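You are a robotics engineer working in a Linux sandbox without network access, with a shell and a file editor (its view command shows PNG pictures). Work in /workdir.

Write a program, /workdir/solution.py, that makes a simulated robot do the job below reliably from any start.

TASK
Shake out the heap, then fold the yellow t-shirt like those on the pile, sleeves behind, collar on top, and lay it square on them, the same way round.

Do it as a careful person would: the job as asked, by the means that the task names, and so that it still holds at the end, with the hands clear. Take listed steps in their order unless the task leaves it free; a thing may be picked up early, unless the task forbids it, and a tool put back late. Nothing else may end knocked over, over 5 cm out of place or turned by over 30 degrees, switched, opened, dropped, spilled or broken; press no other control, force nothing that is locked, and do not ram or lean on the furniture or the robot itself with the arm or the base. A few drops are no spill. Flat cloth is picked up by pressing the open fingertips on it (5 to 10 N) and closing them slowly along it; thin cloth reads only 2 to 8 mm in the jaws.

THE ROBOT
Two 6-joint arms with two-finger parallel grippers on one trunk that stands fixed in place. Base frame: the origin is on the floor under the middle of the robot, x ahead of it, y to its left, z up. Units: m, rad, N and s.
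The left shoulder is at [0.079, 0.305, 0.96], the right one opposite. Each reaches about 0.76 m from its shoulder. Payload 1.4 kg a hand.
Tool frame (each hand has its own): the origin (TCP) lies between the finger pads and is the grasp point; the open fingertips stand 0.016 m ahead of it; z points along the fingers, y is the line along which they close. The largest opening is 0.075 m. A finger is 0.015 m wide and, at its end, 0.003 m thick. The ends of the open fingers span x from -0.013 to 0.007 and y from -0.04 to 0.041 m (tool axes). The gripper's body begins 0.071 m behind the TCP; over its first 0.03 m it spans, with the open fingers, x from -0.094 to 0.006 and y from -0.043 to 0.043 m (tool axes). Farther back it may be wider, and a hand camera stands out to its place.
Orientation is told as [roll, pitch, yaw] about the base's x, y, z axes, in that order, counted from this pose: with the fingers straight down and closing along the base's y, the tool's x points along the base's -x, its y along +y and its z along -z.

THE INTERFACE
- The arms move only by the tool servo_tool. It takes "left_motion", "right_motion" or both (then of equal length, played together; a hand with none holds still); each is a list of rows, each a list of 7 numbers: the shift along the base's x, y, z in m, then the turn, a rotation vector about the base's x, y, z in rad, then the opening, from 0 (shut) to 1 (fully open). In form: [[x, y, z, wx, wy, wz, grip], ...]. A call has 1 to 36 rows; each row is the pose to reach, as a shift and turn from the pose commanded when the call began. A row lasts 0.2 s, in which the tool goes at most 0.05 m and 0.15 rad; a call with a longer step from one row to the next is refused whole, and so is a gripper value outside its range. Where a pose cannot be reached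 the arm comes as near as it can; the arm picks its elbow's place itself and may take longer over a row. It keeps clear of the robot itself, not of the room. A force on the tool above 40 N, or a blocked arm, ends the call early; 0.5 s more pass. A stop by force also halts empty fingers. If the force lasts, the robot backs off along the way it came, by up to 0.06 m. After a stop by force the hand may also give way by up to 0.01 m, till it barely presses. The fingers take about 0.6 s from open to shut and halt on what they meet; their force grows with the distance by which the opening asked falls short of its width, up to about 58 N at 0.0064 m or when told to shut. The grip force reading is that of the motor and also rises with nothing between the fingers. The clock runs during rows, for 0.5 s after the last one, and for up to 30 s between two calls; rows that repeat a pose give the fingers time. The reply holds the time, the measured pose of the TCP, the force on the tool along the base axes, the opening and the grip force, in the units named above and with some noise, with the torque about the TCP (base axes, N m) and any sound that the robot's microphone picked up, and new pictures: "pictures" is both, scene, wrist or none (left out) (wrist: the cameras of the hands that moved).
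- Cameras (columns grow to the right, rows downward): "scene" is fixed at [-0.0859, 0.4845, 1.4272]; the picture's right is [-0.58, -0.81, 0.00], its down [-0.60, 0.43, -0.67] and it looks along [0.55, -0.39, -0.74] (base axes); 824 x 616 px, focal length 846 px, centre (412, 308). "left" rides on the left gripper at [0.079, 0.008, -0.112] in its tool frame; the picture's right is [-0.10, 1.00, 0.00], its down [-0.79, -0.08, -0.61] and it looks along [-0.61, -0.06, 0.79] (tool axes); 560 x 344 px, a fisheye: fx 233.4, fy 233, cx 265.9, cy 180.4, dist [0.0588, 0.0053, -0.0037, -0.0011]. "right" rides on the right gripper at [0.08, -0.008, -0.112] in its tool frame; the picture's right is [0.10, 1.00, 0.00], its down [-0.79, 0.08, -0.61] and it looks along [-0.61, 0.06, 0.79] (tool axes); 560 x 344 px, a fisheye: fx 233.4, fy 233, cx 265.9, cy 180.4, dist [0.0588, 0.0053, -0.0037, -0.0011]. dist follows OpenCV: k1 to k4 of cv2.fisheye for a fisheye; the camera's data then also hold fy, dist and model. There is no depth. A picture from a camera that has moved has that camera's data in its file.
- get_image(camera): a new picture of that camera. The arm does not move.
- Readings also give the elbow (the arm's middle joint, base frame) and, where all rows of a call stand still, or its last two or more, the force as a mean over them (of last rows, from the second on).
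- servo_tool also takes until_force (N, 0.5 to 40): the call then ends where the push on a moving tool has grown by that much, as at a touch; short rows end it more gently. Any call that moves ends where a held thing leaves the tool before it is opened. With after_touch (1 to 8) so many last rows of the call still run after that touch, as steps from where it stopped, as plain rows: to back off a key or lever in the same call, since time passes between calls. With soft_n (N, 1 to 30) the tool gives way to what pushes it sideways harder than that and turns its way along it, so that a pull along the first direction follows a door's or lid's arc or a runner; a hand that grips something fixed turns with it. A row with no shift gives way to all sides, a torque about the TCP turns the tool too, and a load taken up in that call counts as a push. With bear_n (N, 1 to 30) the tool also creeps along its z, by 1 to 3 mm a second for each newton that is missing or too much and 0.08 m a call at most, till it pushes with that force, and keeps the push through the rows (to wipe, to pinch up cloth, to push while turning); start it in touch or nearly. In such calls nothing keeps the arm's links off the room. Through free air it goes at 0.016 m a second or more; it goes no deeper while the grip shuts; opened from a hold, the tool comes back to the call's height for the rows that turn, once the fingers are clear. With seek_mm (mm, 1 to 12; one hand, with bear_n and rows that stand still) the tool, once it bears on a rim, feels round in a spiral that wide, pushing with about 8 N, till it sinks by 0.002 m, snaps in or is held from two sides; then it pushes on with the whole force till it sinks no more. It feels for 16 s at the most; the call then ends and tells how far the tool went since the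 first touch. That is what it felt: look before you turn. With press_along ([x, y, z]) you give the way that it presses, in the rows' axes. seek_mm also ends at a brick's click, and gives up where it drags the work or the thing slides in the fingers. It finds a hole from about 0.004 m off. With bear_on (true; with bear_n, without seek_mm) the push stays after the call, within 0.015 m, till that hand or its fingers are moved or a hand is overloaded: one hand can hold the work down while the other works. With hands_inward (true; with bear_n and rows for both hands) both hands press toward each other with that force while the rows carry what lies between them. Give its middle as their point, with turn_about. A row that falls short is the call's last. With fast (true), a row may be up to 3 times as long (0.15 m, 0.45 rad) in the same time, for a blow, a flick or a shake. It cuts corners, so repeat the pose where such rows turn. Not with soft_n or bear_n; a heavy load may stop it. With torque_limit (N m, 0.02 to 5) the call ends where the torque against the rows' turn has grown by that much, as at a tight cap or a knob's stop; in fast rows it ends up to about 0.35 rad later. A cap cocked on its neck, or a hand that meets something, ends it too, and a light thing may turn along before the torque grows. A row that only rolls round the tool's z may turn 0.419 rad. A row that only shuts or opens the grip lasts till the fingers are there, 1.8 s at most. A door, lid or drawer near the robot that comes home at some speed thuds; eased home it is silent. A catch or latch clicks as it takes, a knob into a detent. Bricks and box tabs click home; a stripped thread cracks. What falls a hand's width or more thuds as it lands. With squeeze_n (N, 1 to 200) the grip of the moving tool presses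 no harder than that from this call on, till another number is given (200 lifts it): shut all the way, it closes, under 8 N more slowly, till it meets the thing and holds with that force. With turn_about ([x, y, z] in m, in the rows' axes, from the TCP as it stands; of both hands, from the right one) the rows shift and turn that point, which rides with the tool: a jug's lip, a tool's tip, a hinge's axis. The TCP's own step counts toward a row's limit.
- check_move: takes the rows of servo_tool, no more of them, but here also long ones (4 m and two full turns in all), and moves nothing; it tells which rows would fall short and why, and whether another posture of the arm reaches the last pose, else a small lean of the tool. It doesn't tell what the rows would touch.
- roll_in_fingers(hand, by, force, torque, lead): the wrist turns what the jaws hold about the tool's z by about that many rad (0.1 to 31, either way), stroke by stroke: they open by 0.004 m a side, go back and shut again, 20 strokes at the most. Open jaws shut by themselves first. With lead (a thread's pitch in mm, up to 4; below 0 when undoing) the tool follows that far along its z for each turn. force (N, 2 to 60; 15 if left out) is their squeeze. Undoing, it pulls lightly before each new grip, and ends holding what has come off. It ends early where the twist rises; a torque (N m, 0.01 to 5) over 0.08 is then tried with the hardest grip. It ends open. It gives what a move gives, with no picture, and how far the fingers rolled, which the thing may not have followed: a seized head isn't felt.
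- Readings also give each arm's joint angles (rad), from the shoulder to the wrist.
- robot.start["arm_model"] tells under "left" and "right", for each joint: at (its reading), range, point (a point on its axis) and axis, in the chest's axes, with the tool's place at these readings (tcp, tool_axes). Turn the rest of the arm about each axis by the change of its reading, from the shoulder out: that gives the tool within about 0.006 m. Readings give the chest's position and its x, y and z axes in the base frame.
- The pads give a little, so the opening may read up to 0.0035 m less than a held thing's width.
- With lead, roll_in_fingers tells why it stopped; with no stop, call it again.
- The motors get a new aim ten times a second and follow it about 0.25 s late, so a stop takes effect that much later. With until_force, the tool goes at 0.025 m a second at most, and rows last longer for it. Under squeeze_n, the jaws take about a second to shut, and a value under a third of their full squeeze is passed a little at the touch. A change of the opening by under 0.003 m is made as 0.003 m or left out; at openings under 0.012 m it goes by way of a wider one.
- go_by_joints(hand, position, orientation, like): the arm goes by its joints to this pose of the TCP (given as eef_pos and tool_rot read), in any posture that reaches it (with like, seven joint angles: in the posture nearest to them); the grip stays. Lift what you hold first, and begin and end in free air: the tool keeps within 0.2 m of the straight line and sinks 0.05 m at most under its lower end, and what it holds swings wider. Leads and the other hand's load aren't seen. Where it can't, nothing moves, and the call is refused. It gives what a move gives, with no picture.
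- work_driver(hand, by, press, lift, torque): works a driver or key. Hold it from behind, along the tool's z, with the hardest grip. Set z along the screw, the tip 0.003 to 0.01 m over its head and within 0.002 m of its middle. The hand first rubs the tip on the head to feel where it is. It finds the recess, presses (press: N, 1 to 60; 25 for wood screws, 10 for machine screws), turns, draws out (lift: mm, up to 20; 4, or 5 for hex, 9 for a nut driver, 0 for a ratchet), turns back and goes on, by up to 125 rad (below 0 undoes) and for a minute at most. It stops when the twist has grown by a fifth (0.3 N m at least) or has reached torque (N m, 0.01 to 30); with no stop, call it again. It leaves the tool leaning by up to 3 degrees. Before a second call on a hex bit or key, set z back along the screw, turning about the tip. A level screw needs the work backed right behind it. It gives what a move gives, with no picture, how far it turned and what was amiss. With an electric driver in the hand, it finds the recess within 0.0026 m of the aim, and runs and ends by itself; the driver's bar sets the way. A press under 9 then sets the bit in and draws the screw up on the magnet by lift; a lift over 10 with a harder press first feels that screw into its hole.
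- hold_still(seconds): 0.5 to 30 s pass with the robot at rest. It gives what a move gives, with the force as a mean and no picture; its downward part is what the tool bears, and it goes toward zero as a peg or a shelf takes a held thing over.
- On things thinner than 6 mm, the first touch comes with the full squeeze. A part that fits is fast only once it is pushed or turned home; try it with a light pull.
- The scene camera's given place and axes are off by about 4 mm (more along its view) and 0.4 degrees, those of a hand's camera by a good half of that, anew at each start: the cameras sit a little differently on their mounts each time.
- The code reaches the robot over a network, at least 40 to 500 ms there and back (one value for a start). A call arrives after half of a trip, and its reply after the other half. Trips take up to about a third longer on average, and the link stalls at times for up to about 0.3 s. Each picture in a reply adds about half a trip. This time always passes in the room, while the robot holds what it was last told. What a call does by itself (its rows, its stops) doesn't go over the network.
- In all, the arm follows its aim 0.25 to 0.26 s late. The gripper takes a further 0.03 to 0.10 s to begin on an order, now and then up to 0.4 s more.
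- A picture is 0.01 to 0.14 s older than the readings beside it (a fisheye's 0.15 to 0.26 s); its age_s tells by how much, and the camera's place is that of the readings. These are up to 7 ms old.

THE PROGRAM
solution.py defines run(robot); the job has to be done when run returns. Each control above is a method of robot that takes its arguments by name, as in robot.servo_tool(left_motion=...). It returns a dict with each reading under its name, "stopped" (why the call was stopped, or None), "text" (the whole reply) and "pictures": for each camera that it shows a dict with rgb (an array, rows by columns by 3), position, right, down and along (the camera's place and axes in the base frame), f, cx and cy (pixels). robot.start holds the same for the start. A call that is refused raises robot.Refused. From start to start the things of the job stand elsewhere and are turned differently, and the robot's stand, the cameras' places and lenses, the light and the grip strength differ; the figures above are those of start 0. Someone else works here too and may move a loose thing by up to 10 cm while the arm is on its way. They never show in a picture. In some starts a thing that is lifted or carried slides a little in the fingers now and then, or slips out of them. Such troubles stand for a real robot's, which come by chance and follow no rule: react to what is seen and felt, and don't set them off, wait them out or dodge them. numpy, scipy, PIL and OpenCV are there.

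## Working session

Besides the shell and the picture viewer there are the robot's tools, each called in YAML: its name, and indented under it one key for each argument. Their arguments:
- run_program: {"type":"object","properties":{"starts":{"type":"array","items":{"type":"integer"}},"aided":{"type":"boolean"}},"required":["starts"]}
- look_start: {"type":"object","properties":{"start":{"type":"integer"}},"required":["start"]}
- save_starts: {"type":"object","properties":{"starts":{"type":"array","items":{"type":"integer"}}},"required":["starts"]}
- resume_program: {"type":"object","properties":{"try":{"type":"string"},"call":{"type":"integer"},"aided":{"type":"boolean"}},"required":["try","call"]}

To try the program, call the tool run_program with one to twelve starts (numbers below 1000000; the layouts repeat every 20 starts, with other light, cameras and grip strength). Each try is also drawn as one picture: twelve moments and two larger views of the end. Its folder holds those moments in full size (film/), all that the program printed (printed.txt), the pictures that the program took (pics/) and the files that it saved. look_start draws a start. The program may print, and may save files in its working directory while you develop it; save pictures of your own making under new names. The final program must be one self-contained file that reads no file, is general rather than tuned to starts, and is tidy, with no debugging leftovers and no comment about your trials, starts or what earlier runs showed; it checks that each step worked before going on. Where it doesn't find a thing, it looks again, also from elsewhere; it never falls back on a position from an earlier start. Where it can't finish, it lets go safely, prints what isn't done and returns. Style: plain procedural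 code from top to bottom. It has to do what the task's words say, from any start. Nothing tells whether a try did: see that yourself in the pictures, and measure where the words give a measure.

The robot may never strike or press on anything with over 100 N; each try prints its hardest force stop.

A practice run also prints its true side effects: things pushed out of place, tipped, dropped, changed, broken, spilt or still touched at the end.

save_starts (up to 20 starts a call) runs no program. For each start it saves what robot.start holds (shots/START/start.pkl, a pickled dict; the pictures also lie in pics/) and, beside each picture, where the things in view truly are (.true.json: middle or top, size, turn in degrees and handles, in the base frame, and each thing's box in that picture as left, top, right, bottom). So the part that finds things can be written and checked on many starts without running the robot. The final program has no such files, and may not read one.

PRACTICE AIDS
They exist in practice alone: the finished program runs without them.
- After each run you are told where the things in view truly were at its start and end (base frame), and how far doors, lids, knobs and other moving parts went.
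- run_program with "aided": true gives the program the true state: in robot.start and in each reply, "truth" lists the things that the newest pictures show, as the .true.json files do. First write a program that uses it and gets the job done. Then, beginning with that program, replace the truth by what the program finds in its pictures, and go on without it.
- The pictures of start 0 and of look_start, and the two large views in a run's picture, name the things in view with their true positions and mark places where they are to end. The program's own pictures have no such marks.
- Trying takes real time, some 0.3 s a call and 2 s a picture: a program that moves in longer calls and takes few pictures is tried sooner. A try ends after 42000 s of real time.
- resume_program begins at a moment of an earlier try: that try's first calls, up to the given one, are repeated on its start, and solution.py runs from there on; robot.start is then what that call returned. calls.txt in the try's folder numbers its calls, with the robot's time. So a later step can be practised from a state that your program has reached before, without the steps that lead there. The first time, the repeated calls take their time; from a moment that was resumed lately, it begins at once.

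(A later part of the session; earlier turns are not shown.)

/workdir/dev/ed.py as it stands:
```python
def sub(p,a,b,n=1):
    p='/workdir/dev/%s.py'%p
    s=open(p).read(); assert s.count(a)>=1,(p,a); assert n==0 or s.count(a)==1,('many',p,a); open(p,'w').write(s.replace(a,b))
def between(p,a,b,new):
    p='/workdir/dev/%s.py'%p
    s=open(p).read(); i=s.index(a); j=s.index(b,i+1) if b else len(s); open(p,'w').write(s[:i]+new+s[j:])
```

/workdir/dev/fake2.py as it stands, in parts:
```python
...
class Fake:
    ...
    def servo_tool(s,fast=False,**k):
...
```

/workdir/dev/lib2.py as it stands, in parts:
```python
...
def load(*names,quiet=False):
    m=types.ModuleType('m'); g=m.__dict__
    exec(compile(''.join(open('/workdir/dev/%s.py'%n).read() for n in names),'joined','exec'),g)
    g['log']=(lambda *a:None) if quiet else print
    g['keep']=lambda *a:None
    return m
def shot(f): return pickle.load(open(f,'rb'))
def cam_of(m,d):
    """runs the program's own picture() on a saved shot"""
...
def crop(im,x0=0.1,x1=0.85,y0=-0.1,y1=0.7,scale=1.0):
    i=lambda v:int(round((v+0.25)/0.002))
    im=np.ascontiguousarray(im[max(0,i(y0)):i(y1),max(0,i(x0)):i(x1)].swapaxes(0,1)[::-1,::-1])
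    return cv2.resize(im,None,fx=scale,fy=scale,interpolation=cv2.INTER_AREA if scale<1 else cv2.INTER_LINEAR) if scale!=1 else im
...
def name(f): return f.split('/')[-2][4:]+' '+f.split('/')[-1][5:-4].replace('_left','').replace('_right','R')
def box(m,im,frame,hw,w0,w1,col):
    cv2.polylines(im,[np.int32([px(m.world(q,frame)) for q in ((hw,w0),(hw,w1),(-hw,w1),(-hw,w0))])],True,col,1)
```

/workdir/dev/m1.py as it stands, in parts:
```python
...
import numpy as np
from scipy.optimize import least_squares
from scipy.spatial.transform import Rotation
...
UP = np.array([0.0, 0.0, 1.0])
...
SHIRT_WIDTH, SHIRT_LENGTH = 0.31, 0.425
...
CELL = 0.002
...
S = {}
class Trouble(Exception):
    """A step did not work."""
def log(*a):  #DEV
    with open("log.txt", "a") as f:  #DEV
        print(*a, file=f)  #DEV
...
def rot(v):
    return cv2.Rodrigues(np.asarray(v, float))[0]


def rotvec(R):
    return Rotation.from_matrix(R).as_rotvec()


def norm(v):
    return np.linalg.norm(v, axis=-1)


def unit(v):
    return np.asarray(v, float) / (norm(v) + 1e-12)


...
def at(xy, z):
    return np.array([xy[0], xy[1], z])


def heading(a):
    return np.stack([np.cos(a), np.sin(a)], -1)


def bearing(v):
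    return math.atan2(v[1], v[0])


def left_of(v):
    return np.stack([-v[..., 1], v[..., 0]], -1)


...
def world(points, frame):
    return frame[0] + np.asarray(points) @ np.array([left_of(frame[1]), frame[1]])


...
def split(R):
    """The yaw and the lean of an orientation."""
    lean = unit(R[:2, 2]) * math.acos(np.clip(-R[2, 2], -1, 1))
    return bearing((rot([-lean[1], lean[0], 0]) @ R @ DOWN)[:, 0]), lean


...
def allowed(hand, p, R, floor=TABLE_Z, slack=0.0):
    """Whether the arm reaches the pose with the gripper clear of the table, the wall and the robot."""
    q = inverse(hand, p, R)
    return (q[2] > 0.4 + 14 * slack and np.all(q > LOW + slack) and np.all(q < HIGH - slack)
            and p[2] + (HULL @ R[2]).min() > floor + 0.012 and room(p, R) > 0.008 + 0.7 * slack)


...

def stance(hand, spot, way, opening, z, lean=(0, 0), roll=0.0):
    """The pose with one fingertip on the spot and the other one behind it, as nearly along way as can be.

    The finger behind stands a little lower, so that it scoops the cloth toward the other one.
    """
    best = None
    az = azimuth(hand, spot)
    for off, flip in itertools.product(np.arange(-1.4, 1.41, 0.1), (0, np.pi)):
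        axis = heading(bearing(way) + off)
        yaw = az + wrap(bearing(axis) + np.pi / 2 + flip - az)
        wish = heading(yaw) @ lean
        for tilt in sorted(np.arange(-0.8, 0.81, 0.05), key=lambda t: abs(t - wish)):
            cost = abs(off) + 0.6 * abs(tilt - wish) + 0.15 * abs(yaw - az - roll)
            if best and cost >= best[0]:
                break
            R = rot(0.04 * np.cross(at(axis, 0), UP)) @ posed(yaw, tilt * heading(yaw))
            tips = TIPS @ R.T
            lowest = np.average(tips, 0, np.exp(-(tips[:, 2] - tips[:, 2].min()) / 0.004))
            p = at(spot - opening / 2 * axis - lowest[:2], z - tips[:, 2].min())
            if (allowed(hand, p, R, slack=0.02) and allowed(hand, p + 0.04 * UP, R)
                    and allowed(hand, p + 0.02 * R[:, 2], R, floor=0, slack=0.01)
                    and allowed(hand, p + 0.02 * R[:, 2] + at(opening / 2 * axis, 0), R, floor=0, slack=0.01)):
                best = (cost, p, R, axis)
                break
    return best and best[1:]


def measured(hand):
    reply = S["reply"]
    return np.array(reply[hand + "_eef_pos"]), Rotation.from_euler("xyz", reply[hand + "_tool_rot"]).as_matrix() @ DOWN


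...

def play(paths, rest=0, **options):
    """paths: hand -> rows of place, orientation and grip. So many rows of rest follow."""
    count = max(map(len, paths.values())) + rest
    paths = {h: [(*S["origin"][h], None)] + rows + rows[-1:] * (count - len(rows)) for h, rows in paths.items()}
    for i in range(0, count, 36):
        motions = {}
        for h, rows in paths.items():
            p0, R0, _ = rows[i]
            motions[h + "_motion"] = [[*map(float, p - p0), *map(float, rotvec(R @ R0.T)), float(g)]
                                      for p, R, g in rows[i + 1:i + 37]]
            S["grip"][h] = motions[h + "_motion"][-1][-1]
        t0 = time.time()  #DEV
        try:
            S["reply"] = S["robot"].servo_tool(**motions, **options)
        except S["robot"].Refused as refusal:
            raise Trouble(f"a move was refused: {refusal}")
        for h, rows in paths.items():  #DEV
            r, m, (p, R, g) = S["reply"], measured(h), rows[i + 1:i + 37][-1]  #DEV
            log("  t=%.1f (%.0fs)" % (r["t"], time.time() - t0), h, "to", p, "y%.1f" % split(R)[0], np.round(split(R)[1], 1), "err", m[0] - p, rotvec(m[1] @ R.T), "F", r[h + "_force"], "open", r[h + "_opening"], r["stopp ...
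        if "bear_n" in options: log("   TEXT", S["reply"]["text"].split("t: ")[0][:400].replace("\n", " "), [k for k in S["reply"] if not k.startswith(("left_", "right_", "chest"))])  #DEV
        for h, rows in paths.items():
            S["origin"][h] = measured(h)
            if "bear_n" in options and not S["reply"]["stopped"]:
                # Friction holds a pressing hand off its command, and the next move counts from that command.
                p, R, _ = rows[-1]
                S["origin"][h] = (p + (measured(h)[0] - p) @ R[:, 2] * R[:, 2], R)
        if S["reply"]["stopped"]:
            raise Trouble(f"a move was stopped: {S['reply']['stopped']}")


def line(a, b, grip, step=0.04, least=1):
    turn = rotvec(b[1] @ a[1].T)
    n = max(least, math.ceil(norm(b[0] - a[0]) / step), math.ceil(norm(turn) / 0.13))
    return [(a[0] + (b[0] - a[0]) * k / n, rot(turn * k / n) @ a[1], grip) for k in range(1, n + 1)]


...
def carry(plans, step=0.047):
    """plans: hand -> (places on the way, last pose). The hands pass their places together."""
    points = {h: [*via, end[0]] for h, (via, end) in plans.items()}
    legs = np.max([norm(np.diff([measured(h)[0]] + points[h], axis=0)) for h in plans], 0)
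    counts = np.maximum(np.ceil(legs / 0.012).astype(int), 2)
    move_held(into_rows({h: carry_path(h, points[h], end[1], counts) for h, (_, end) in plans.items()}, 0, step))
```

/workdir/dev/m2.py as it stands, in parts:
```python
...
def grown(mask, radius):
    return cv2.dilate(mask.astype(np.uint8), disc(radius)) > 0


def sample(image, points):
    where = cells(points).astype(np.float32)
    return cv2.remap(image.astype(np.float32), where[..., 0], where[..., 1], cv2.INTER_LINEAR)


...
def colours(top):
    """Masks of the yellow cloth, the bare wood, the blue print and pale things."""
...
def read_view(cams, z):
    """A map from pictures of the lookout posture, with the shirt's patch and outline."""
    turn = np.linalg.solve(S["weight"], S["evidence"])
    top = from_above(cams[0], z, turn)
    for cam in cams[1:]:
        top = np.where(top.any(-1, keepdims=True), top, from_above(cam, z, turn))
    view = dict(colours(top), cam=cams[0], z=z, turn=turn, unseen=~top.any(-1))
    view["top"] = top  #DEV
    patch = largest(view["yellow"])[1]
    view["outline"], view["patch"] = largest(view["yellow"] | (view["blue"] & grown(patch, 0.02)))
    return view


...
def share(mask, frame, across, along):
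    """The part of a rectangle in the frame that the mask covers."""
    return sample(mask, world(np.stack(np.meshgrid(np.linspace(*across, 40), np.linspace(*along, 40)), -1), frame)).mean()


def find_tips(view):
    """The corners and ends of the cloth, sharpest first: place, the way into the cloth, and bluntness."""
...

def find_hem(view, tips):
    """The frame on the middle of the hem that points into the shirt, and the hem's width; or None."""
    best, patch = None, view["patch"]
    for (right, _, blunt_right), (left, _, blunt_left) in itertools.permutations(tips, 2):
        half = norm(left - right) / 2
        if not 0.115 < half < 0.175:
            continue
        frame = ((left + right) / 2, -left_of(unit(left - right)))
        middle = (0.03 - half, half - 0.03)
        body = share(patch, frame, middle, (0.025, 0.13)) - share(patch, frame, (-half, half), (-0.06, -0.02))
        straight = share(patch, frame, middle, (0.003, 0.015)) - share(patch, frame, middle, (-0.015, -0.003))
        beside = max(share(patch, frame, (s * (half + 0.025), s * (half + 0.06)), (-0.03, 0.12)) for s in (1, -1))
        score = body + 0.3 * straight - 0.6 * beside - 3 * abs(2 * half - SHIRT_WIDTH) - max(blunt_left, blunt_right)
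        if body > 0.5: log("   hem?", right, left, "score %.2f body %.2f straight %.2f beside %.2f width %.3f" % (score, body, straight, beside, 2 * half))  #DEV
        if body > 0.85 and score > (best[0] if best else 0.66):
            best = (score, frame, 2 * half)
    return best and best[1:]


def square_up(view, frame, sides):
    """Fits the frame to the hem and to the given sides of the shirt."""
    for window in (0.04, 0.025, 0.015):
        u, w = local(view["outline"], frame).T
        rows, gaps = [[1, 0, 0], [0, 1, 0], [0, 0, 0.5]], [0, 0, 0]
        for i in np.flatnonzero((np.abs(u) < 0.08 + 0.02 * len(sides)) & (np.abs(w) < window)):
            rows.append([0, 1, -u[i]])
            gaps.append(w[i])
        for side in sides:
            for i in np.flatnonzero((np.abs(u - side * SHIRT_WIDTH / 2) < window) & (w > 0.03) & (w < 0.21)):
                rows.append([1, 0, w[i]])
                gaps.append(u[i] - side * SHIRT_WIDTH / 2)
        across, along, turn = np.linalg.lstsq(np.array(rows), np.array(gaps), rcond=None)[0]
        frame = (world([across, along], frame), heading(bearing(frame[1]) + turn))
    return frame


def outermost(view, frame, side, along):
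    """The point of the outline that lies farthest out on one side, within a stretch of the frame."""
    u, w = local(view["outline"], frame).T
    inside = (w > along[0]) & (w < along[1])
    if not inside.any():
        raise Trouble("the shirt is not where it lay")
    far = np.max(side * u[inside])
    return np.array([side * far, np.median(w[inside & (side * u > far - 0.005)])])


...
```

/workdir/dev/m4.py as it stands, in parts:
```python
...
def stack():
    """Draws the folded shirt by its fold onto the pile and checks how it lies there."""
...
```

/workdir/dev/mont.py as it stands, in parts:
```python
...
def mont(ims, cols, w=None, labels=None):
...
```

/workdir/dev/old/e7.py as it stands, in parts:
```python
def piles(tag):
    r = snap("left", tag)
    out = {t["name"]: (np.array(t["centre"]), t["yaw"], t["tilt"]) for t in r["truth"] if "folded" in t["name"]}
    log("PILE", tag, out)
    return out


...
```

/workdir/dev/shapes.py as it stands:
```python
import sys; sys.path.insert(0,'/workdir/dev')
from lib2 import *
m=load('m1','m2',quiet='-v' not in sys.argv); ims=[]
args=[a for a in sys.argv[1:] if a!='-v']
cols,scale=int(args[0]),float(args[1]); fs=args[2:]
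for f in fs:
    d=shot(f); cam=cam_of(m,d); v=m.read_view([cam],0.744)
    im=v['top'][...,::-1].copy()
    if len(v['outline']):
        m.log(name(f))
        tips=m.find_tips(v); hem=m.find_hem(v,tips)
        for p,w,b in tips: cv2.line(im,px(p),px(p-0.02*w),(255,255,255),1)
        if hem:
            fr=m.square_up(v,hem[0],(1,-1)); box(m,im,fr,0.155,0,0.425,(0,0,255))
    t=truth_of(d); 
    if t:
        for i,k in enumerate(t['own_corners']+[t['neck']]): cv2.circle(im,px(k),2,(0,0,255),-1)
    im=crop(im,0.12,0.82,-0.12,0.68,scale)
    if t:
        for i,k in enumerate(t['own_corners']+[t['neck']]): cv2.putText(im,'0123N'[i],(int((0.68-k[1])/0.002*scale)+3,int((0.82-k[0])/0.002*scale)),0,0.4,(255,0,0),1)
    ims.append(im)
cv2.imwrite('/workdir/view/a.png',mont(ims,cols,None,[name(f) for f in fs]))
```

```bash
cd /workdir; grep -n "" runs/019_start10/log.txt | sed -n '/MOVE half/,$p' | cut -c1-260 | head -90; python3 - <<'E'
import pickle
p=pickle.load(open('/tmp/piles.pkl','rb')); print(type(p)); 
for k,v in (p.items() if isinstance(p,dict) else enumerate(p)): print(k,v)
E
```

```text
328:MOVE half
329:PINCH left (array([0.392, 0.418]), array([ 0.84 , -0.543])) (0.9911022169932373, array([-0.13 , -0.273]))
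330:PINCH right (array([0.302, 0.286]), array([ 0.84 , -0.543])) (1.0117512409025045, array([0.408, 0.57 ]))
331:  t=374.2 (10s) left to [0.394 0.412 0.819] y1.0 [-0.1 -0.3] err [-0.     0.003  0.002] [0.002 0.003 0.007] F [-4.2, -2.1, 1.7] open 0.0403   
332:  t=374.2 (10s) right to [0.304 0.279 0.817] y1.0 [0.4 0.6] err [ 0.    -0.001  0.004] [-0.001  0.002  0.001] F [0.6, 2.1, 1.7] open 0.0399   
333:shift left [-0.002 -0.004] agree 0.99
334:shift right [0.002 0.006] agree 0.98
335:eps [-0.009 -0.024 -0.039]
336:  t=376.4 (15s) left to [0.393 0.41  0.767] y1.0 [-0.1 -0.3] err [ 0.001  0.    -0.001] [-0.001 -0.003  0.   ] F [-5.6, -3.5, 2.8] open 0.0403   
337:  t=376.4 (15s) right to [0.303 0.281 0.763] y1.0 [0.4 0.6] err [0.003 0.005 0.004] [ 0.025 -0.016 -0.004] F [3.5, 8.2, 2.4] open 0.0399   
338:  t=383.3 (182s) left to [0.408 0.396 0.755] y1.0 [-0.1 -0.3] err [-0.003 -0.003  0.007] [-0.023  0.007  0.   ] F [-1.1, 1.7, 8.6] open 0.0027   
339:  t=383.3 (182s) right to [0.324 0.276 0.754] y1.0 [0.4 0.6] err [0.003 0.015 0.011] [ 0.061 -0.018  0.002] F [-5.3, -7.0, 10.1] open 0.0042   
340:   TEXT  ['stopped', 'text', 't', "left joints allow a turn about the tool's z of", "right joints allow a turn about the tool's z of", 'truth', 'pictures']
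341:  t=386.6 (61s) left to [0.692 0.197 0.782] y1.0 [ 0.6 -0.1] err [ 0.001 -0.002 -0.002] [-0.001 -0.003 -0.008] F [-8.8, 1.6, 1.5] open 0.0027   
342:  t=386.6 (61s) right to [0.623 0.097 0.783] y1.0 [0.6 0.8] err [-0.003 -0.004 -0.006] [-0.027  0.02  -0.008] F [-12.7, -7.5, 3.3] open 0.0038   
343:  t=388.9 (40s) left to [0.673 0.194 0.899] y1.0 [ 0.6 -0.1] err [-0.002 -0.002 -0.007] [-0.001  0.004  0.002] F [-4.9, 0.4, -3.4] open 0.0353   
344:  t=388.9 (40s) right to [0.602 0.05  0.891] y1.0 [0.5 0.8] err [ 0.003 -0.    -0.004] [ 0.003 -0.009  0.001] F [6.2, 4.3, -3.4] open 0.035   
345:  t=391.9 (6s) left to [0.407 0.204 1.251] y1.7 [ 0.8 -0.2] err [0.003 0.003 0.006] [ 0.005 -0.004  0.002] F [0.2, -0.7, -3.0] open 0.0068   
346:  t=391.9 (6s) right to [ 0.38 -0.23  0.98] y0.3 [0. 0.] err [-0.001  0.001  0.002] [0.013 0.004 0.005] F [4.1, 1.3, 1.6] open 0.008   
347:SNAP 52 half left [[0.658, 0.132, 0.761], [0.719, 0.195, 0.748], [0.655, 0.217, 0.753], [0.593, 0.125, 0.763]] [0.692, 0.161, 0.748] 0.27 0.791
348:HALF [0.214 0.208]
349:MOVE flip
350:PINCH left (array([0.568, 0.321]), array([ 0.84 , -0.543])) (1.0011623301781092, array([0.142, 0.147]))
351:PINCH right (array([0.481, 0.187]), array([ 0.84 , -0.543])) (1.0128952508007192, array([0.434, 0.613]))
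352:  t=395.8 (7s) left to [0.571 0.317 0.817] y1.0 [0.1 0.1] err [-0.002 -0.003  0.   ] [-0.001 -0.001  0.007] F [-11.6, -0.9, -1.1] open 0.0505   
353:  t=395.8 (7s) right to [0.481 0.179 0.816] y1.0 [0.4 0.6] err [-0.001 -0.002  0.003] [ 0.001 -0.002 -0.015] F [0.1, -0.5, 2.6] open 0.0498   
354:shift left [0.004 0.01 ] agree 0.99
355:shift right [-0.   -0.01] agree 0.97
356:eps [-0.01  -0.024 -0.04 ]
357:  t=397.9 (14s) left to [0.574 0.326 0.765] y1.0 [0.1 0.1] err [0.002 0.    0.002] [-0.    -0.001  0.002] F [-1.1, -0.4, 3.4] open 0.0505   
358:  t=397.9 (14s) right to [0.478 0.165 0.763] y1.0 [0.4 0.6] err [0.003 0.004 0.003] [ 0.009 -0.013  0.006] F [-8.8, -8.3, 5.0] open 0.0498   
359:  t=404.7 (147s) left to [0.597 0.314 0.753] y1.0 [0.1 0.1] err [0.007 0.001 0.004] [ 0.002 -0.031 -0.008] F [-3.0, 1.1, 8.4] open 0.0068   
360:  t=404.7 (147s) right to [0.504 0.158 0.754] y1.0 [0.4 0.6] err [0.009 0.015 0.009] [ 0.056 -0.03   0.009] F [-7.5, -7.1, 9.9] open 0.0068   
361:   TEXT  ['stopped', 'text', 't', "left joints allow a turn about the tool's z of", "right joints allow a turn about the tool's z of", 'truth', 'pictures']
362:  t=408.5 (74s) left to [0.31  0.346 0.985] y1.6 [ 0.  -0.3] err [-0.     0.002 -0.005] [ 0.005  0.006 -0.005] F [4.2, 1.4, 2.0] open 0.0061   
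363:  t=408.5 (74s) right to [0.31  0.174 0.985] y1.6 [0.2 0.5] err [-0.001  0.    -0.005] [0.002 0.005 0.001] F [-4.3, -10.1, -4.5] open 0.0065   
364:  t=411.2 (64s) left to [0.495 0.346 0.775] y1.6 [-0.2 -0.3] err [ 0.    -0.001  0.003] [-0.014 -0.012 -0.002] F [-3.5, -1.3, 3.0] open 0.0061   
365:  t=411.2 (64s) right to [0.495 0.174 0.775] y1.6 [0.1 0.8] err [ 0.    -0.001  0.002] [-0.009 -0.004 -0.004] F [-8.8, -7.3, 2.3] open 0.0065   
366:  t=413.5 (43s) left to [0.519 0.358 0.895] y1.6 [ 0.  -0.2] err [-0.     0.001 -0.005] [0.015 0.006 0.002] F [-5.3, -2.8, -1.1] open 0.0403   
367:  t=413.5 (43s) right to [0.506 0.136 0.895] y1.6 [0.1 0.9] err [ 0.001 -0.002 -0.007] [-0.012  0.003  0.007] F [1.5, 1.7, -2.1] open 0.0403   
368:  t=418.0 (11s) left to [0.11  0.656 1.251] y-2.9 [0.1 0.8] err [ 0.001 -0.001  0.001] [ 0.003 -0.004 -0.007] F [1.0, 0.4, -2.9] open 0.0084   
369:  t=418.0 (11s) right to [ 0.38 -0.23  0.98] y0.3 [0. 0.] err [0.    0.001 0.001] [-0.001 -0.004 -0.001] F [5.4, 1.1, 1.3] open 0.0068   
370:SNAP 55 pile left [[0.352, 0.179, 0.753], [0.358, 0.349, 0.747], [0.392, 0.287, 0.747], [0.388, 0.178, 0.752]] [0.313, 0.284, 0.742] 0.31 0.789
371:FOLDED pale (array([0.063, 0.554]), array([0.609, 0.793])) score 0.75 print [ 0.003 -0.031] 0.0033599999999999997
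372:  t=421.5 (9s) left to [0.038 0.523 0.862] y2.5 [0. 0.] err [-0.001 -0.     0.   ] [ 0.002 -0.004  0.014] F [1.1, 0.6, 1.4] open 0.0084   
373:SNAP 56 pileclose left [[0.352, 0.179, 0.753], [0.358, 0.349, 0.747], [0.392, 0.287, 0.747], [0.388, 0.178, 0.752]] [0.313, 0.284, 0.742] 0.31 0.789
374:PILE (array([0.063, 0.554]), array([0.609, 0.793])) close (array([0.061, 0.546]), array([0.609, 0.793])) 0.5763771 true {'name': 'folded white t-shirt', 'centre': [0.048, 0.572, 0.771], 'size': [0.189, 0.229, 0.021], 'yaw': -40.0, 'tilt': 0, 'foot_top_z': 
375:  t=426.3 (11s) left to [0.407 0.204 1.251] y1.7 [ 0.8 -0.2] err [ 0.001 -0.002 -0.   ] [ 0.01   0.001 -0.009] F [-2.5, -0.3, -5.1] open 0.0084   
376:  t=426.3 (11s) right to [ 0.38 -0.23  0.98] y0.3 [0. 0.] err [ 0.    -0.     0.001] [-0.001 -0.003 -0.003] F [3.2, 1.3, 1.0] open 0.0068   
377:SNAP 57 flipped left [[0.352, 0.179, 0.753], [0.358, 0.349, 0.747], [0.392, 0.287, 0.747], [0.388, 0.178, 0.752]] [0.313, 0.284, 0.742] 0.31 0.789
378:FOLDED yellow (array([0.416, 0.258]), array([-1.,  0.])) score 0.81 print [-0.014 -0.015] 0.002508
379:MOVE tow
380:PINCH left (array([0.528, 0.258]), array([-1.,  0.])) (-1.5707963267948957, array([-0.04, -0.  ]))
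381:  t=433.2 (17s) left to [0.524 0.261 0.816] y-1.6 [-0.  0.] err [-0.001  0.001  0.002] [-0.005 -0.003  0.007] F [-0.5, 0.6, 3.3] open 0.0502   
382:shift left [-0.    -0.002] agree 0.97
383:eps [-0.01  -0.024 -0.04 ]
384:  t=434.8 (13s) left to [0.524 0.259 0.764] y-1.6 [-0. -0.] err [0. 0. 0.] [-0.002 -0.005 -0.   ] F [-0.5, 0.8, 2.5] open 0.0502   
385:  t=441.7 (173s) left to [0.498 0.259 0.752] y-1.6 [-0. -0.] err [0.008 0.002 0.004] [ 0.021 -0.025 -0.005] F [-3.2, 0.7, 7.8] open 0.0053   
386:   TEXT  ['stopped', 'text', 't', "left joints allow a turn about the tool's z of", 'truth', 'pictures']
387:  t=449.1 (157s) left to [0.149 0.763 0.768] y1.7 [0.  0.1] err [ 0.002  0.003 -0.005] [ 0.003 -0.013 -0.015] F [1.7, 10.3, 0.1] open 0.003   
388:SNAP 59 foot left [[0.295, 0.888, 0.753], [0.317, 0.721, 0.749], [0.275, 0.776, 0.746], [0.258, 0.882, 0.752]] [0.353, 0.788, 0.742] 0.31 0.787
389:  t=454.8 (142s) left to [0.004 0.475 0.805] y2.5 [-0.4 -0.8] err [-0.    -0.005  0.006] [-0.029 -0.006  0.008] F [0.9, 1.3, 7.0] open 0.003   
390:SNAP 60 towed left [[0.023, 0.651, 0.781], [0.158, 0.551, 0.769], [0.082, 0.559, 0.788], [0.003, 0.624, 0.796]] [0.123, 0.615, 0.762] 0.28 0.831
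391:  t=457.3 (65s) left to [0.02  0.507 0.925] y2.5 [-0.3 -0.5] err [-0.004  0.004 -0.006] [0.024 0.025 0.006] F [-0.2, 4.7, -0.4] open 0.0399   
392:FOLDED pale (array([0.063, 0.554]), array([0.609, 0.793])) score 0.75 print [ 0.003 -0.031] 0.0033599999999999997
393:  t=461.3 (90s) left to [0.071 0.66  1.251] y-2.7 [-0.   0.8] err [-0.001 -0.001  0.   ] [ 0.005  0.006 -0.   ] F [0.4, -1.4, -3.5] open 0.0076   
394:  t=461.3 (90s) right to [ 0.38 -0.23  0.98] y0.3 [0. 0.] err [-0.001 -0.001  0.001] [-0.001  0.002 -0.005] F [-0.2, 0.0, 0.3] open 0.0068   
395:SNAP 61 final left [[0.026, 0.65, 0.773], [0.159, 0.549, 0.765], [0.084, 0.558, 0.786], [0.005, 0.627, 0.793]] [0.122, 0.611, 0.762] 0.29 0.83
396:FOLDED yellow (array([0.064, 0.537]), array([0.623, 0.783])) score 0.85 print [-0.013 -0.013] 0.002636
397:FINAL (array([-0.011, -0.013]), -0.017453292519943098) {'name': 'yellow t-shirt', 'centre': [0.042, 0.545, 0.791], 'corners': [[-0.082, 0.526, 0.799], [0.07, 0.431, 0.791], [0.184, 0.562, 0.759], [0.023, 0.677, 0.765]], 'top_z': 0.83, 'own_corners': [[0.02
<class 'dict'>
0 {'name': 'folded white t-shirt', 'centre': [0.078, 0.584, 0.771], 'size': [0.189, 0.229, 0.021], 'yaw': -43.0, 'tilt': 0, 'foot_top_z': [0.761, 0.782]}
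1 {'name': 'folded white t-shirt', 'centre': [0.046, 0.622, 0.771], 'size': [0.189, 0.229, 0.021], 'yaw': -60.0, 'tilt': 0, 'foot_top_z': [0.761, 0.782]}
2 {'name': 'folded white t-shirt', 'centre': [0.011, 0.572, 0.771], 'size': [0.189, 0.229, 0.021], 'yaw': -47.0, 'tilt': 0, 'foot_top_z': [0.761, 0.782]}
3 {'name': 'folded white t-shirt', 'centre': [0.0, 0.594, 0.771], 'size': [0.189, 0.229, 0.021], 'yaw': -48.0, 'tilt': 0, 'foot_top_z': [0.761, 0.782]}
4 {'name': 'folded white t-shirt', 'centre': [0.089, 0.601, 0.771], 'size': [0.189, 0.229, 0.021], 'yaw': -22.0, 'tilt': 0, 'foot_top_z': [0.761, 0.782]}
10 {'name': 'folded white t-shirt', 'centre': [0.048, 0.572, 0.771], 'size': [0.189, 0.229, 0.021], 'yaw': -40.0, 'tilt': 0, 'foot_top_z': [0.761, 0.782]}
11 {'name': 'folded white t-shirt', 'centre': [0.095, 0.602, 0.771], 'size': [0.189, 0.229, 0.021], 'yaw': -44.0, 'tilt': 0, 'foot_top_z': [0.761, 0.782], 'box': [624, 269, 824, 407]}
12 {'name': 'folded white t-shirt', 'centre': [-0.026, 0.585, 0.771], 'size': [0.189, 0.229, 0.021], 'yaw': -51.0, 'tilt': 0, 'foot_top_z': [0.761, 0.782], 'box': [607, 271, 824, 396]}
13 {'name': 'folded white t-shirt', 'centre': [0.04, 0.641, 0.771], 'size': [0.189, 0.229, 0.021], 'yaw': -53.0, 'tilt': 0, 'foot_top_z': [0.761, 0.782]}
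14 {'name': 'folded white t-shirt', 'centre': [0.045, 0.658, 0.771], 'size': [0.189, 0.229, 0.021], 'yaw': -22.0, 'tilt': 0, 'foot_top_z': [0.761, 0.782], 'box': [620, 202, 819, 328]}
15 {'name': 'folded white t-shirt', 'centre': [0.031, 0.655, 0.771], 'size': [0.189, 0.229, 0.021], 'yaw': -27.0, 'tilt': 0, 'foot_top_z': [0.761, 0.782], 'box': [638, 250, 824, 394]}
16 {'name': 'folded white t-shirt', 'centre': [0.066, 0.591, 0.771], 'size': [0.189, 0.229, 0.021], 'yaw': -40.0, 'tilt': 0, 'foot_top_z': [0.761, 0.782]}
17 {'name': 'folded white t-shirt', 'centre': [0.049, 0.563, 0.771], 'size': [0.189, 0.229, 0.021], 'yaw': -23.0, 'tilt': 0, 'foot_top_z': [0.761, 0.782]}
18 {'name': 'folded white t-shirt', 'centre': [0.032, 0.614, 0.771], 'size': [0.189, 0.229, 0.021], 'yaw': -32.0, 'tilt': 0, 'foot_top_z': [0.761, 0.782], 'box': [658, 298, 824, 415]}
19 {'name': 'folded white t-shirt', 'centre': [0.042, 0.565, 0.771], 'size': [0.189, 0.229, 0.021], 'yaw': -75.0, 'tilt': 0, 'foot_top_z': [0.761, 0.782], 'box': [621, 304, 821, 396]}
6 {'name': 'folded white t-shirt', 'centre': [0.026, 0.636, 0.771], 'size': [0.189, 0.229, 0.021], 'yaw': -26.0, 'tilt': 0, 'foot_top_z': [0.761, 0.782]}
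7 {'name': 'folded white t-shirt', 'centre': [0.07, 0.641, 0.771], 'size': [0.189, 0.229, 0.021], 'yaw': -58.0, 'tilt': 0, 'foot_top_z': [0.761, 0.782]}
8 {'name': 'folded white t-shirt', 'centre': [0.069, 0.629, 0.771], 'size': [0.189, 0.229, 0.021], 'yaw': -72.0, 'tilt': 0, 'foot_top_z': [0.761, 0.782]}
```

```bash
cd /workdir/dev; mkdir -p old/v019; cp m1.py m2.py m3.py m4.py devlog.py old/v019/; python3 - <<'E'
from ed import *
# ---- m1
sub('m1','q[2] > 0.4 + 14 * slack','q[2] > 0.55 + 14 * slack')
sub('m1','from scipy.optimize import least_squares','from scipy.ndimage import gaussian_filter1d, maximum_filter1d\nfrom scipy.optimize import least_squares')
sub('m1','def stance(hand, spot, way, opening, z, lean=(0, 0), roll=0.0):','def stance(hand, spot, way, opening, z, lean=(0, 0), roll=0.0):')
sub('m1','R = rot(0.04 * np.cross(at(axis, 0), UP))','R = rot(dip * np.cross(at(axis, 0), UP))')
sub('m1','def stance(hand, spot, way, opening, z, lean=(0, 0), roll=0.0):','def stance(hand, spot, way, opening, z, lean=(0, 0), roll=0.0, dip=0.09):')
sub('m1','The finger behind stands a little lower, so that','The finger behind dips a little lower, so that')
sub('m1','''                    and allowed(hand, p + 0.02 * R[:, 2], R, floor=0, slack=0.01)
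                    and allowed(hand, p + 0.02 * R[:, 2] + at(opening / 2 * axis, 0), R, floor=0, slack=0.01)):''',
'''                    and allowed(hand, p + at(opening / 2 * axis, -0.015), R, floor=0, slack=0.01)):''')
between('m1','def play(paths','def line(','''def play(paths, rest=0, pressing=False, **options):
    """paths: hand -> rows of place, orientation and grip. So many rows of rest follow.

    A move counts from where the hand stands, or from its last command if it is pressing on something.
    """
    count = max(map(len, paths.values())) + rest
    paths = {h: [(*S["origin"][h], None)] + rows + rows[-1:] * (count - len(rows)) for h, rows in paths.items()}
    for i in range(0, count, 36):
        motions, goals = {}, {h: rows[i:i + 37][-1] for h, rows in paths.items()}
        for h, rows in paths.items():
            p0, R0, _ = rows[i]
            motions[h + "_motion"] = [[*map(float, p - p0), *map(float, rotvec(R @ R0.T)), float(g)]
                                      for p, R, g in rows[i + 1:i + 37]]
        t0 = time.time()  #DEV
        try:
            S["reply"] = S["robot"].servo_tool(**motions, **options)
        except S["robot"].Refused as refusal:
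            raise Trouble(f"a move was refused: {refusal}")
        for h, (p, R, g) in goals.items():  #DEV
            r, m = S["reply"], measured(h)  #DEV
            log("  t=%.1f (%.0fs)" % (r["t"], time.time() - t0), h, "to", p, "y%.1f" % split(R)[0], np.round(split(R)[1], 1), "err", m[0] - p, rotvec(m[1] @ R.T), "F", r[h + "_force"], "open", r[h + "_opening"], r["stopped"] or "", [v for k, v in r.items() if k.startswith(h + " hand")] or "", r.get("sound", ""))  #DEV
        for h, (p, R, grip) in goals.items():
            S["grip"][h], S["origin"][h] = grip, measured(h)
        if S["reply"]["stopped"]:
            raise Trouble(f"a move was stopped: {S['reply']['stopped']}")
        if any(norm(measured(h)[0] - p) > 0.045 or norm(rotvec(measured(h)[1] @ R.T)) > 0.3 for h, (p, R, _) in goals.items()):
            raise Trouble("an arm fell short of its goal")
        if pressing:
            S["origin"].update({h: goal[:2] for h, goal in goals.items()})


''')
sub('m1','legs = np.max([norm(np.diff([measured(h)[0]] + points[h], axis=0))','legs = np.max([norm(np.diff([S["origin"][h][0]] + points[h], axis=0))')
# ---- m2
sub('m2','''    view = dict(colours(top), cam=cams[0], z=z, turn=turn, unseen=~top.any(-1))
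''','''    view = dict(colours(top), cam=cams[0], z=z, turn=turn, unseen=~top.any(-1), light=top[..., :2].mean(-1))
''')
between('m2','def find_hem(','def square_up(','''def stitches(view, frame, across):
    """How plainly a dark line of stitches runs along the edge on which the frame stands."""
    strip = world(np.stack(np.meshgrid(np.linspace(*across, 80), np.arange(-0.03, 0.08, 0.001)), -1), frame)
    edge = gaussian_filter1d((1 - sample(view["patch"], strip)[:59]).sum(0), 3).round().astype(int)
    light = np.log(5 + np.take_along_axis(sample(view["light"], strip), edge + np.arange(8, 29)[:, None], 0))
    dark = maximum_filter1d((light[:-8] + light[8:]) / 2 - light[4:-4], 3, axis=0)[1:-1]
    return np.quantile(dark, 0.2, axis=1).max()


def find_hem(view, tips, least):
    """The frame on the middle of the hem that points into the shirt, and the hem's width; or None."""
    best, patch = (least, None), view["patch"]
    for (right, _, blunt_right), (left, _, blunt_left) in itertools.permutations(tips, 2):
        half = norm(left - right) / 2
        if not 0.115 < half < 0.175:
            continue
        frame = ((left + right) / 2, -left_of(unit(left - right)))
        middle = (0.03 - half, half - 0.03)
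        body = share(patch, frame, middle, (0.025, 0.13)) - share(patch, frame, (-half, half), (-0.06, -0.02))
        if body < 0.85:
            continue
        straight = share(patch, frame, middle, (0.003, 0.015)) - share(patch, frame, middle, (-0.015, -0.003))
        beside = max(share(patch, frame, (s * (half + 0.025), s * (half + 0.06)), (-0.03, 0.12)) for s in (1, -1))
        score = (body + 0.3 * straight - 0.6 * beside - 3 * abs(2 * half - SHIRT_WIDTH) - max(blunt_left, blunt_right)
                 + 8 * min(stitches(view, frame, middle), 0.05))
        log("   hem?", right, left, "score %.2f body %.2f straight %.2f beside %.2f width %.3f seam %.3f" % (score, body, straight, beside, 2 * half, stitches(view, frame, middle)))  #DEV
        if score > best[0]:
            best = (score, (frame, 2 * half))
    return best[1]


''')
sub('m2','def outermost(','''def follow(before, frame, view, side):
    """Finds a frame of an earlier view again, by the part of the outline that a fold on this side leaves alone."""
    def window(margin):
        return np.stack(np.meshgrid(np.arange(-140 - margin, 141 + margin), np.arange(-135 - margin, 136 + margin)), -1) * CELL

    centre = np.array([0, SHIRT_LENGTH / 2])
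    middle = (world(centre, frame), frame[1])
    rim = grown(before["patch"], 0.02) & grown(~before["patch"], 0.02)
    votes = sample((2.0 * before["patch"] - 1) * rim, world(window(0), middle)) * (side * window(0)[..., 0] < 0.06)
    best = (0.7, None)
    for way in heading(bearing(frame[1]) + np.radians(np.arange(-15, 15.1, 1))):
        fit = cv2.matchTemplate(2 * sample(view["patch"], world(window(55), (middle[0], way))) - 1, votes, cv2.TM_CCORR)
        row, column = np.unravel_index(fit.argmax(), fit.shape)
        if fit.max() / np.abs(votes).sum() > best[0]:
            origin = world((np.array([column, row]) - 55) * CELL - centre, (middle[0], way))
            best = (fit.max() / np.abs(votes).sum(), (origin, way))
    log("FOLLOW", best)  #DEV
    if not best[1]:
        raise Trouble("the shirt has lost its shape")
    return best[1]


def outermost(''')
E
sed -i 's/m.find_hem(v,tips)/m.find_hem(v,tips,0.8)/' shapes.py
cat > /tmp/t_follow.py <<'E'
import sys; sys.path.insert(0,'/workdir/dev')
from lib2 import *
import time
m=load('m1','m2'); ims=[];names=[]
for s in (10,8,0):
    fs=sorted(glob.glob(f'/workdir/runs/019_start{s}/shot_*after_hem.pkl'))[-1:]+sorted(glob.glob(f'/workdir/runs/019_start{s}/shot_*_side.pkl'))
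    v=m.read_view([cam_of(m,shot(fs[0]))],0.744); fr=m.square_up(v,m.find_hem(v,m.find_tips(v),0.66)[0],(1,-1)); ref=(v,fr); side=1
    for f in fs[1:]:
        v2=m.read_view([cam_of(m,shot(f))],0.744)
        if side==1 and abs(m.outermost(v2,m.follow(*ref,v2,1),-1,(0.2,0.44))[0])<0.18: side=-1; ref=(v,fr)
        t0=time.time(); fr=m.follow(*ref,v2,side); v=v2; print(name(f),side,time.time()-t0)
        im=v['top'][...,::-1].copy(); box(m,im,fr,0.0945,0,0.425,(0,0,255)); ims.append(crop(im,0.2,0.85,-0.15,0.55,0.75)); names.append(name(f))
cv2.imwrite('/workdir/view/a.png',mont(ims,6,None,names))
E
python3 /tmp/t_follow.py 2>&1 | cut -c1-160
```

```text
   hem? [0.238 0.18 ] [0.33 0.47] score 1.29 body 1.00 straight 1.00 beside 0.00 width 0.304 seam 0.039
   hem? [0.33 0.47] [0.588 0.432] score 0.14 body 1.00 straight 0.38 beside 0.75 width 0.261 seam -0.005
   hem? [0.708 0.246] [0.568 0.048] score 0.14 body 0.97 straight 0.30 beside 0.55 width 0.242 seam 0.002
   hem? [0.686 0.398] [0.676 0.152] score 0.13 body 0.97 straight 0.25 beside 0.55 width 0.246 seam 0.000
FOLLOW (np.float32(0.8519926), (array([0.3  , 0.343]), array([ 0.935, -0.355])))
FOLLOW (np.float32(0.8519926), (array([0.3  , 0.343]), array([ 0.935, -0.355])))
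start10 036_277_side 1 0.20380425453186035
FOLLOW (np.float32(0.8492615), (array([0.3  , 0.343]), array([ 0.935, -0.355])))
FOLLOW (np.float32(0.8492615), (array([0.3  , 0.343]), array([ 0.935, -0.355])))
start10 039_300_side 1 0.2259988784790039
FOLLOW (np.float32(0.77526784), (array([0.33 , 0.355]), array([ 0.9  , -0.436])))
FOLLOW (np.float32(0.81915706), (array([0.332, 0.36 ]), array([ 0.868, -0.497])))
start10 043_324_side -1 0.20053648948669434
FOLLOW (np.float32(0.8050475), (array([0.334, 0.359]), array([ 0.868, -0.497])))
start10 046_347_side -1 0.20689702033996582
FOLLOW (np.float32(0.8147891), (array([0.331, 0.359]), array([ 0.868, -0.497])))
start10 049_369_side -1 0.1919553279876709
   hem? [0.228 0.194] [0.344 0.474] score 1.34 body 1.00 straight 0.93 beside 0.00 width 0.303 seam 0.076
   hem? [0.456 0.07 ] [0.228 0.194] score 0.35 body 0.99 straight 0.16 beside 0.73 width 0.260 seam 0.025
   hem? [0.344 0.474] [0.61  0.422] score 0.16 body 1.00 straight 0.58 beside 0.80 width 0.271 seam -0.000
   hem? [0.71  0.242] [0.562 0.046] score 0.03 body 0.95 straight 0.23 beside 0.57 width 0.246 seam -0.005
   hem? [0.688 0.408] [0.68  0.146] score 0.19 body 0.95 straight 0.21 beside 0.49 width 0.262 seam -0.002
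FOLLOW (np.float32(0.84836394), (array([0.316, 0.359]), array([ 0.898, -0.44 ])))
FOLLOW (np.float32(0.84836394), (array([0.316, 0.359]), array([ 0.898, -0.44 ])))
start8 035_254_side 1 0.21078824996948242
FOLLOW (np.float32(0.85543793), (array([0.314, 0.36 ]), array([ 0.898, -0.44 ])))
FOLLOW (np.float32(0.85543793), (array([0.314, 0.36 ]), array([ 0.898, -0.44 ])))
start8 038_276_side 1 0.20087242126464844
FOLLOW (np.float32(0.8502974), (array([0.337, 0.357]), array([ 0.905, -0.425])))
FOLLOW (np.float32(0.8502974), (array([0.337, 0.357]), array([ 0.905, -0.425])))
start8 041_298_side 1 0.2151808738708496
FOLLOW (np.float32(0.85960704), (array([0.337, 0.357]), array([ 0.905, -0.425])))
FOLLOW (np.float32(0.85960704), (array([0.337, 0.357]), array([ 0.905, -0.425])))
start8 044_321_side 1 0.19992995262145996
FOLLOW (0.7, None)
Traceback (most recent call last):
  File "/tmp/t_follow.py", line 10, in <module>
    if side==1 and abs(m.outermost(v2,m.follow(*ref,v2,1),-1,(0.2,0.44))[0])<0.18: side=-1; ref=(v,fr)
                                      ~~~~~~~~^^^^^^^^^^^
  File "joined", line 549, in follow
m.Trouble: the shirt has lost its shape
```

```bash
cd /workdir/dev; sed -i 's/best = (0.7, None)/best = (0.6, None)/' m2.py; python3 - <<'E'
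s=open('/tmp/t_follow.py').read()
s=s.replace("if side==1 and abs(m.outermost(v2,m.follow(*ref,v2,1),-1,(0.2,0.44))[0])<0.18","if side==1 and int(f.split('_')[-3])>{10:310,8:330,0:270}[s]").replace("m=load('m1','m2')","m=load('m1','m2')")
open('/tmp/t_follow.py','w').write(s)
E
python3 /tmp/t_follow.py 2>&1 | grep FOLLOW | cut -c1-100
```

```text
FOLLOW (np.float32(0.8519926), (array([0.3  , 0.343]), array([ 0.935, -0.355])))
FOLLOW (np.float32(0.8492615), (array([0.3  , 0.343]), array([ 0.935, -0.355])))
FOLLOW (np.float32(0.81915706), (array([0.332, 0.36 ]), array([ 0.868, -0.497])))
FOLLOW (np.float32(0.8050475), (array([0.334, 0.359]), array([ 0.868, -0.497])))
FOLLOW (np.float32(0.8147891), (array([0.331, 0.359]), array([ 0.868, -0.497])))
FOLLOW (np.float32(0.84836394), (array([0.316, 0.359]), array([ 0.898, -0.44 ])))
FOLLOW (np.float32(0.85543793), (array([0.314, 0.36 ]), array([ 0.898, -0.44 ])))
FOLLOW (np.float32(0.8502974), (array([0.337, 0.357]), array([ 0.905, -0.425])))
FOLLOW (np.float32(0.85960704), (array([0.337, 0.357]), array([ 0.905, -0.425])))
FOLLOW (np.float32(0.8919664), (array([0.336, 0.355]), array([ 0.905, -0.425])))
FOLLOW (np.float32(0.87556934), (array([0.336, 0.355]), array([ 0.905, -0.425])))
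FOLLOW (np.float32(0.8818305), (array([0.336, 0.355]), array([ 0.905, -0.425])))
FOLLOW (np.float32(0.77450246), (array([0.35, 0.33]), array([ 0.939, -0.344])))
FOLLOW (np.float32(0.835369), (array([0.291, 0.326]), array([ 0.935, -0.354])))
FOLLOW (np.float32(0.83337206), (array([0.291, 0.326]), array([ 0.935, -0.354])))
FOLLOW (np.float32(0.74160475), (array([0.358, 0.35 ]), array([ 0.85 , -0.526])))
FOLLOW (np.float32(0.7444465), (array([0.355, 0.35 ]), array([ 0.85 , -0.526])))
FOLLOW (np.float32(0.82144237), (array([0.356, 0.344]), array([ 0.859, -0.511])))
FOLLOW (np.float32(0.81179917), (array([0.355, 0.343]), array([ 0.859, -0.511])))
FOLLOW (np.float32(0.81761307), (array([0.355, 0.343]), array([ 0.859, -0.511])))
FOLLOW (np.float32(0.8244625), (array([0.354, 0.341]), array([ 0.859, -0.511])))
```

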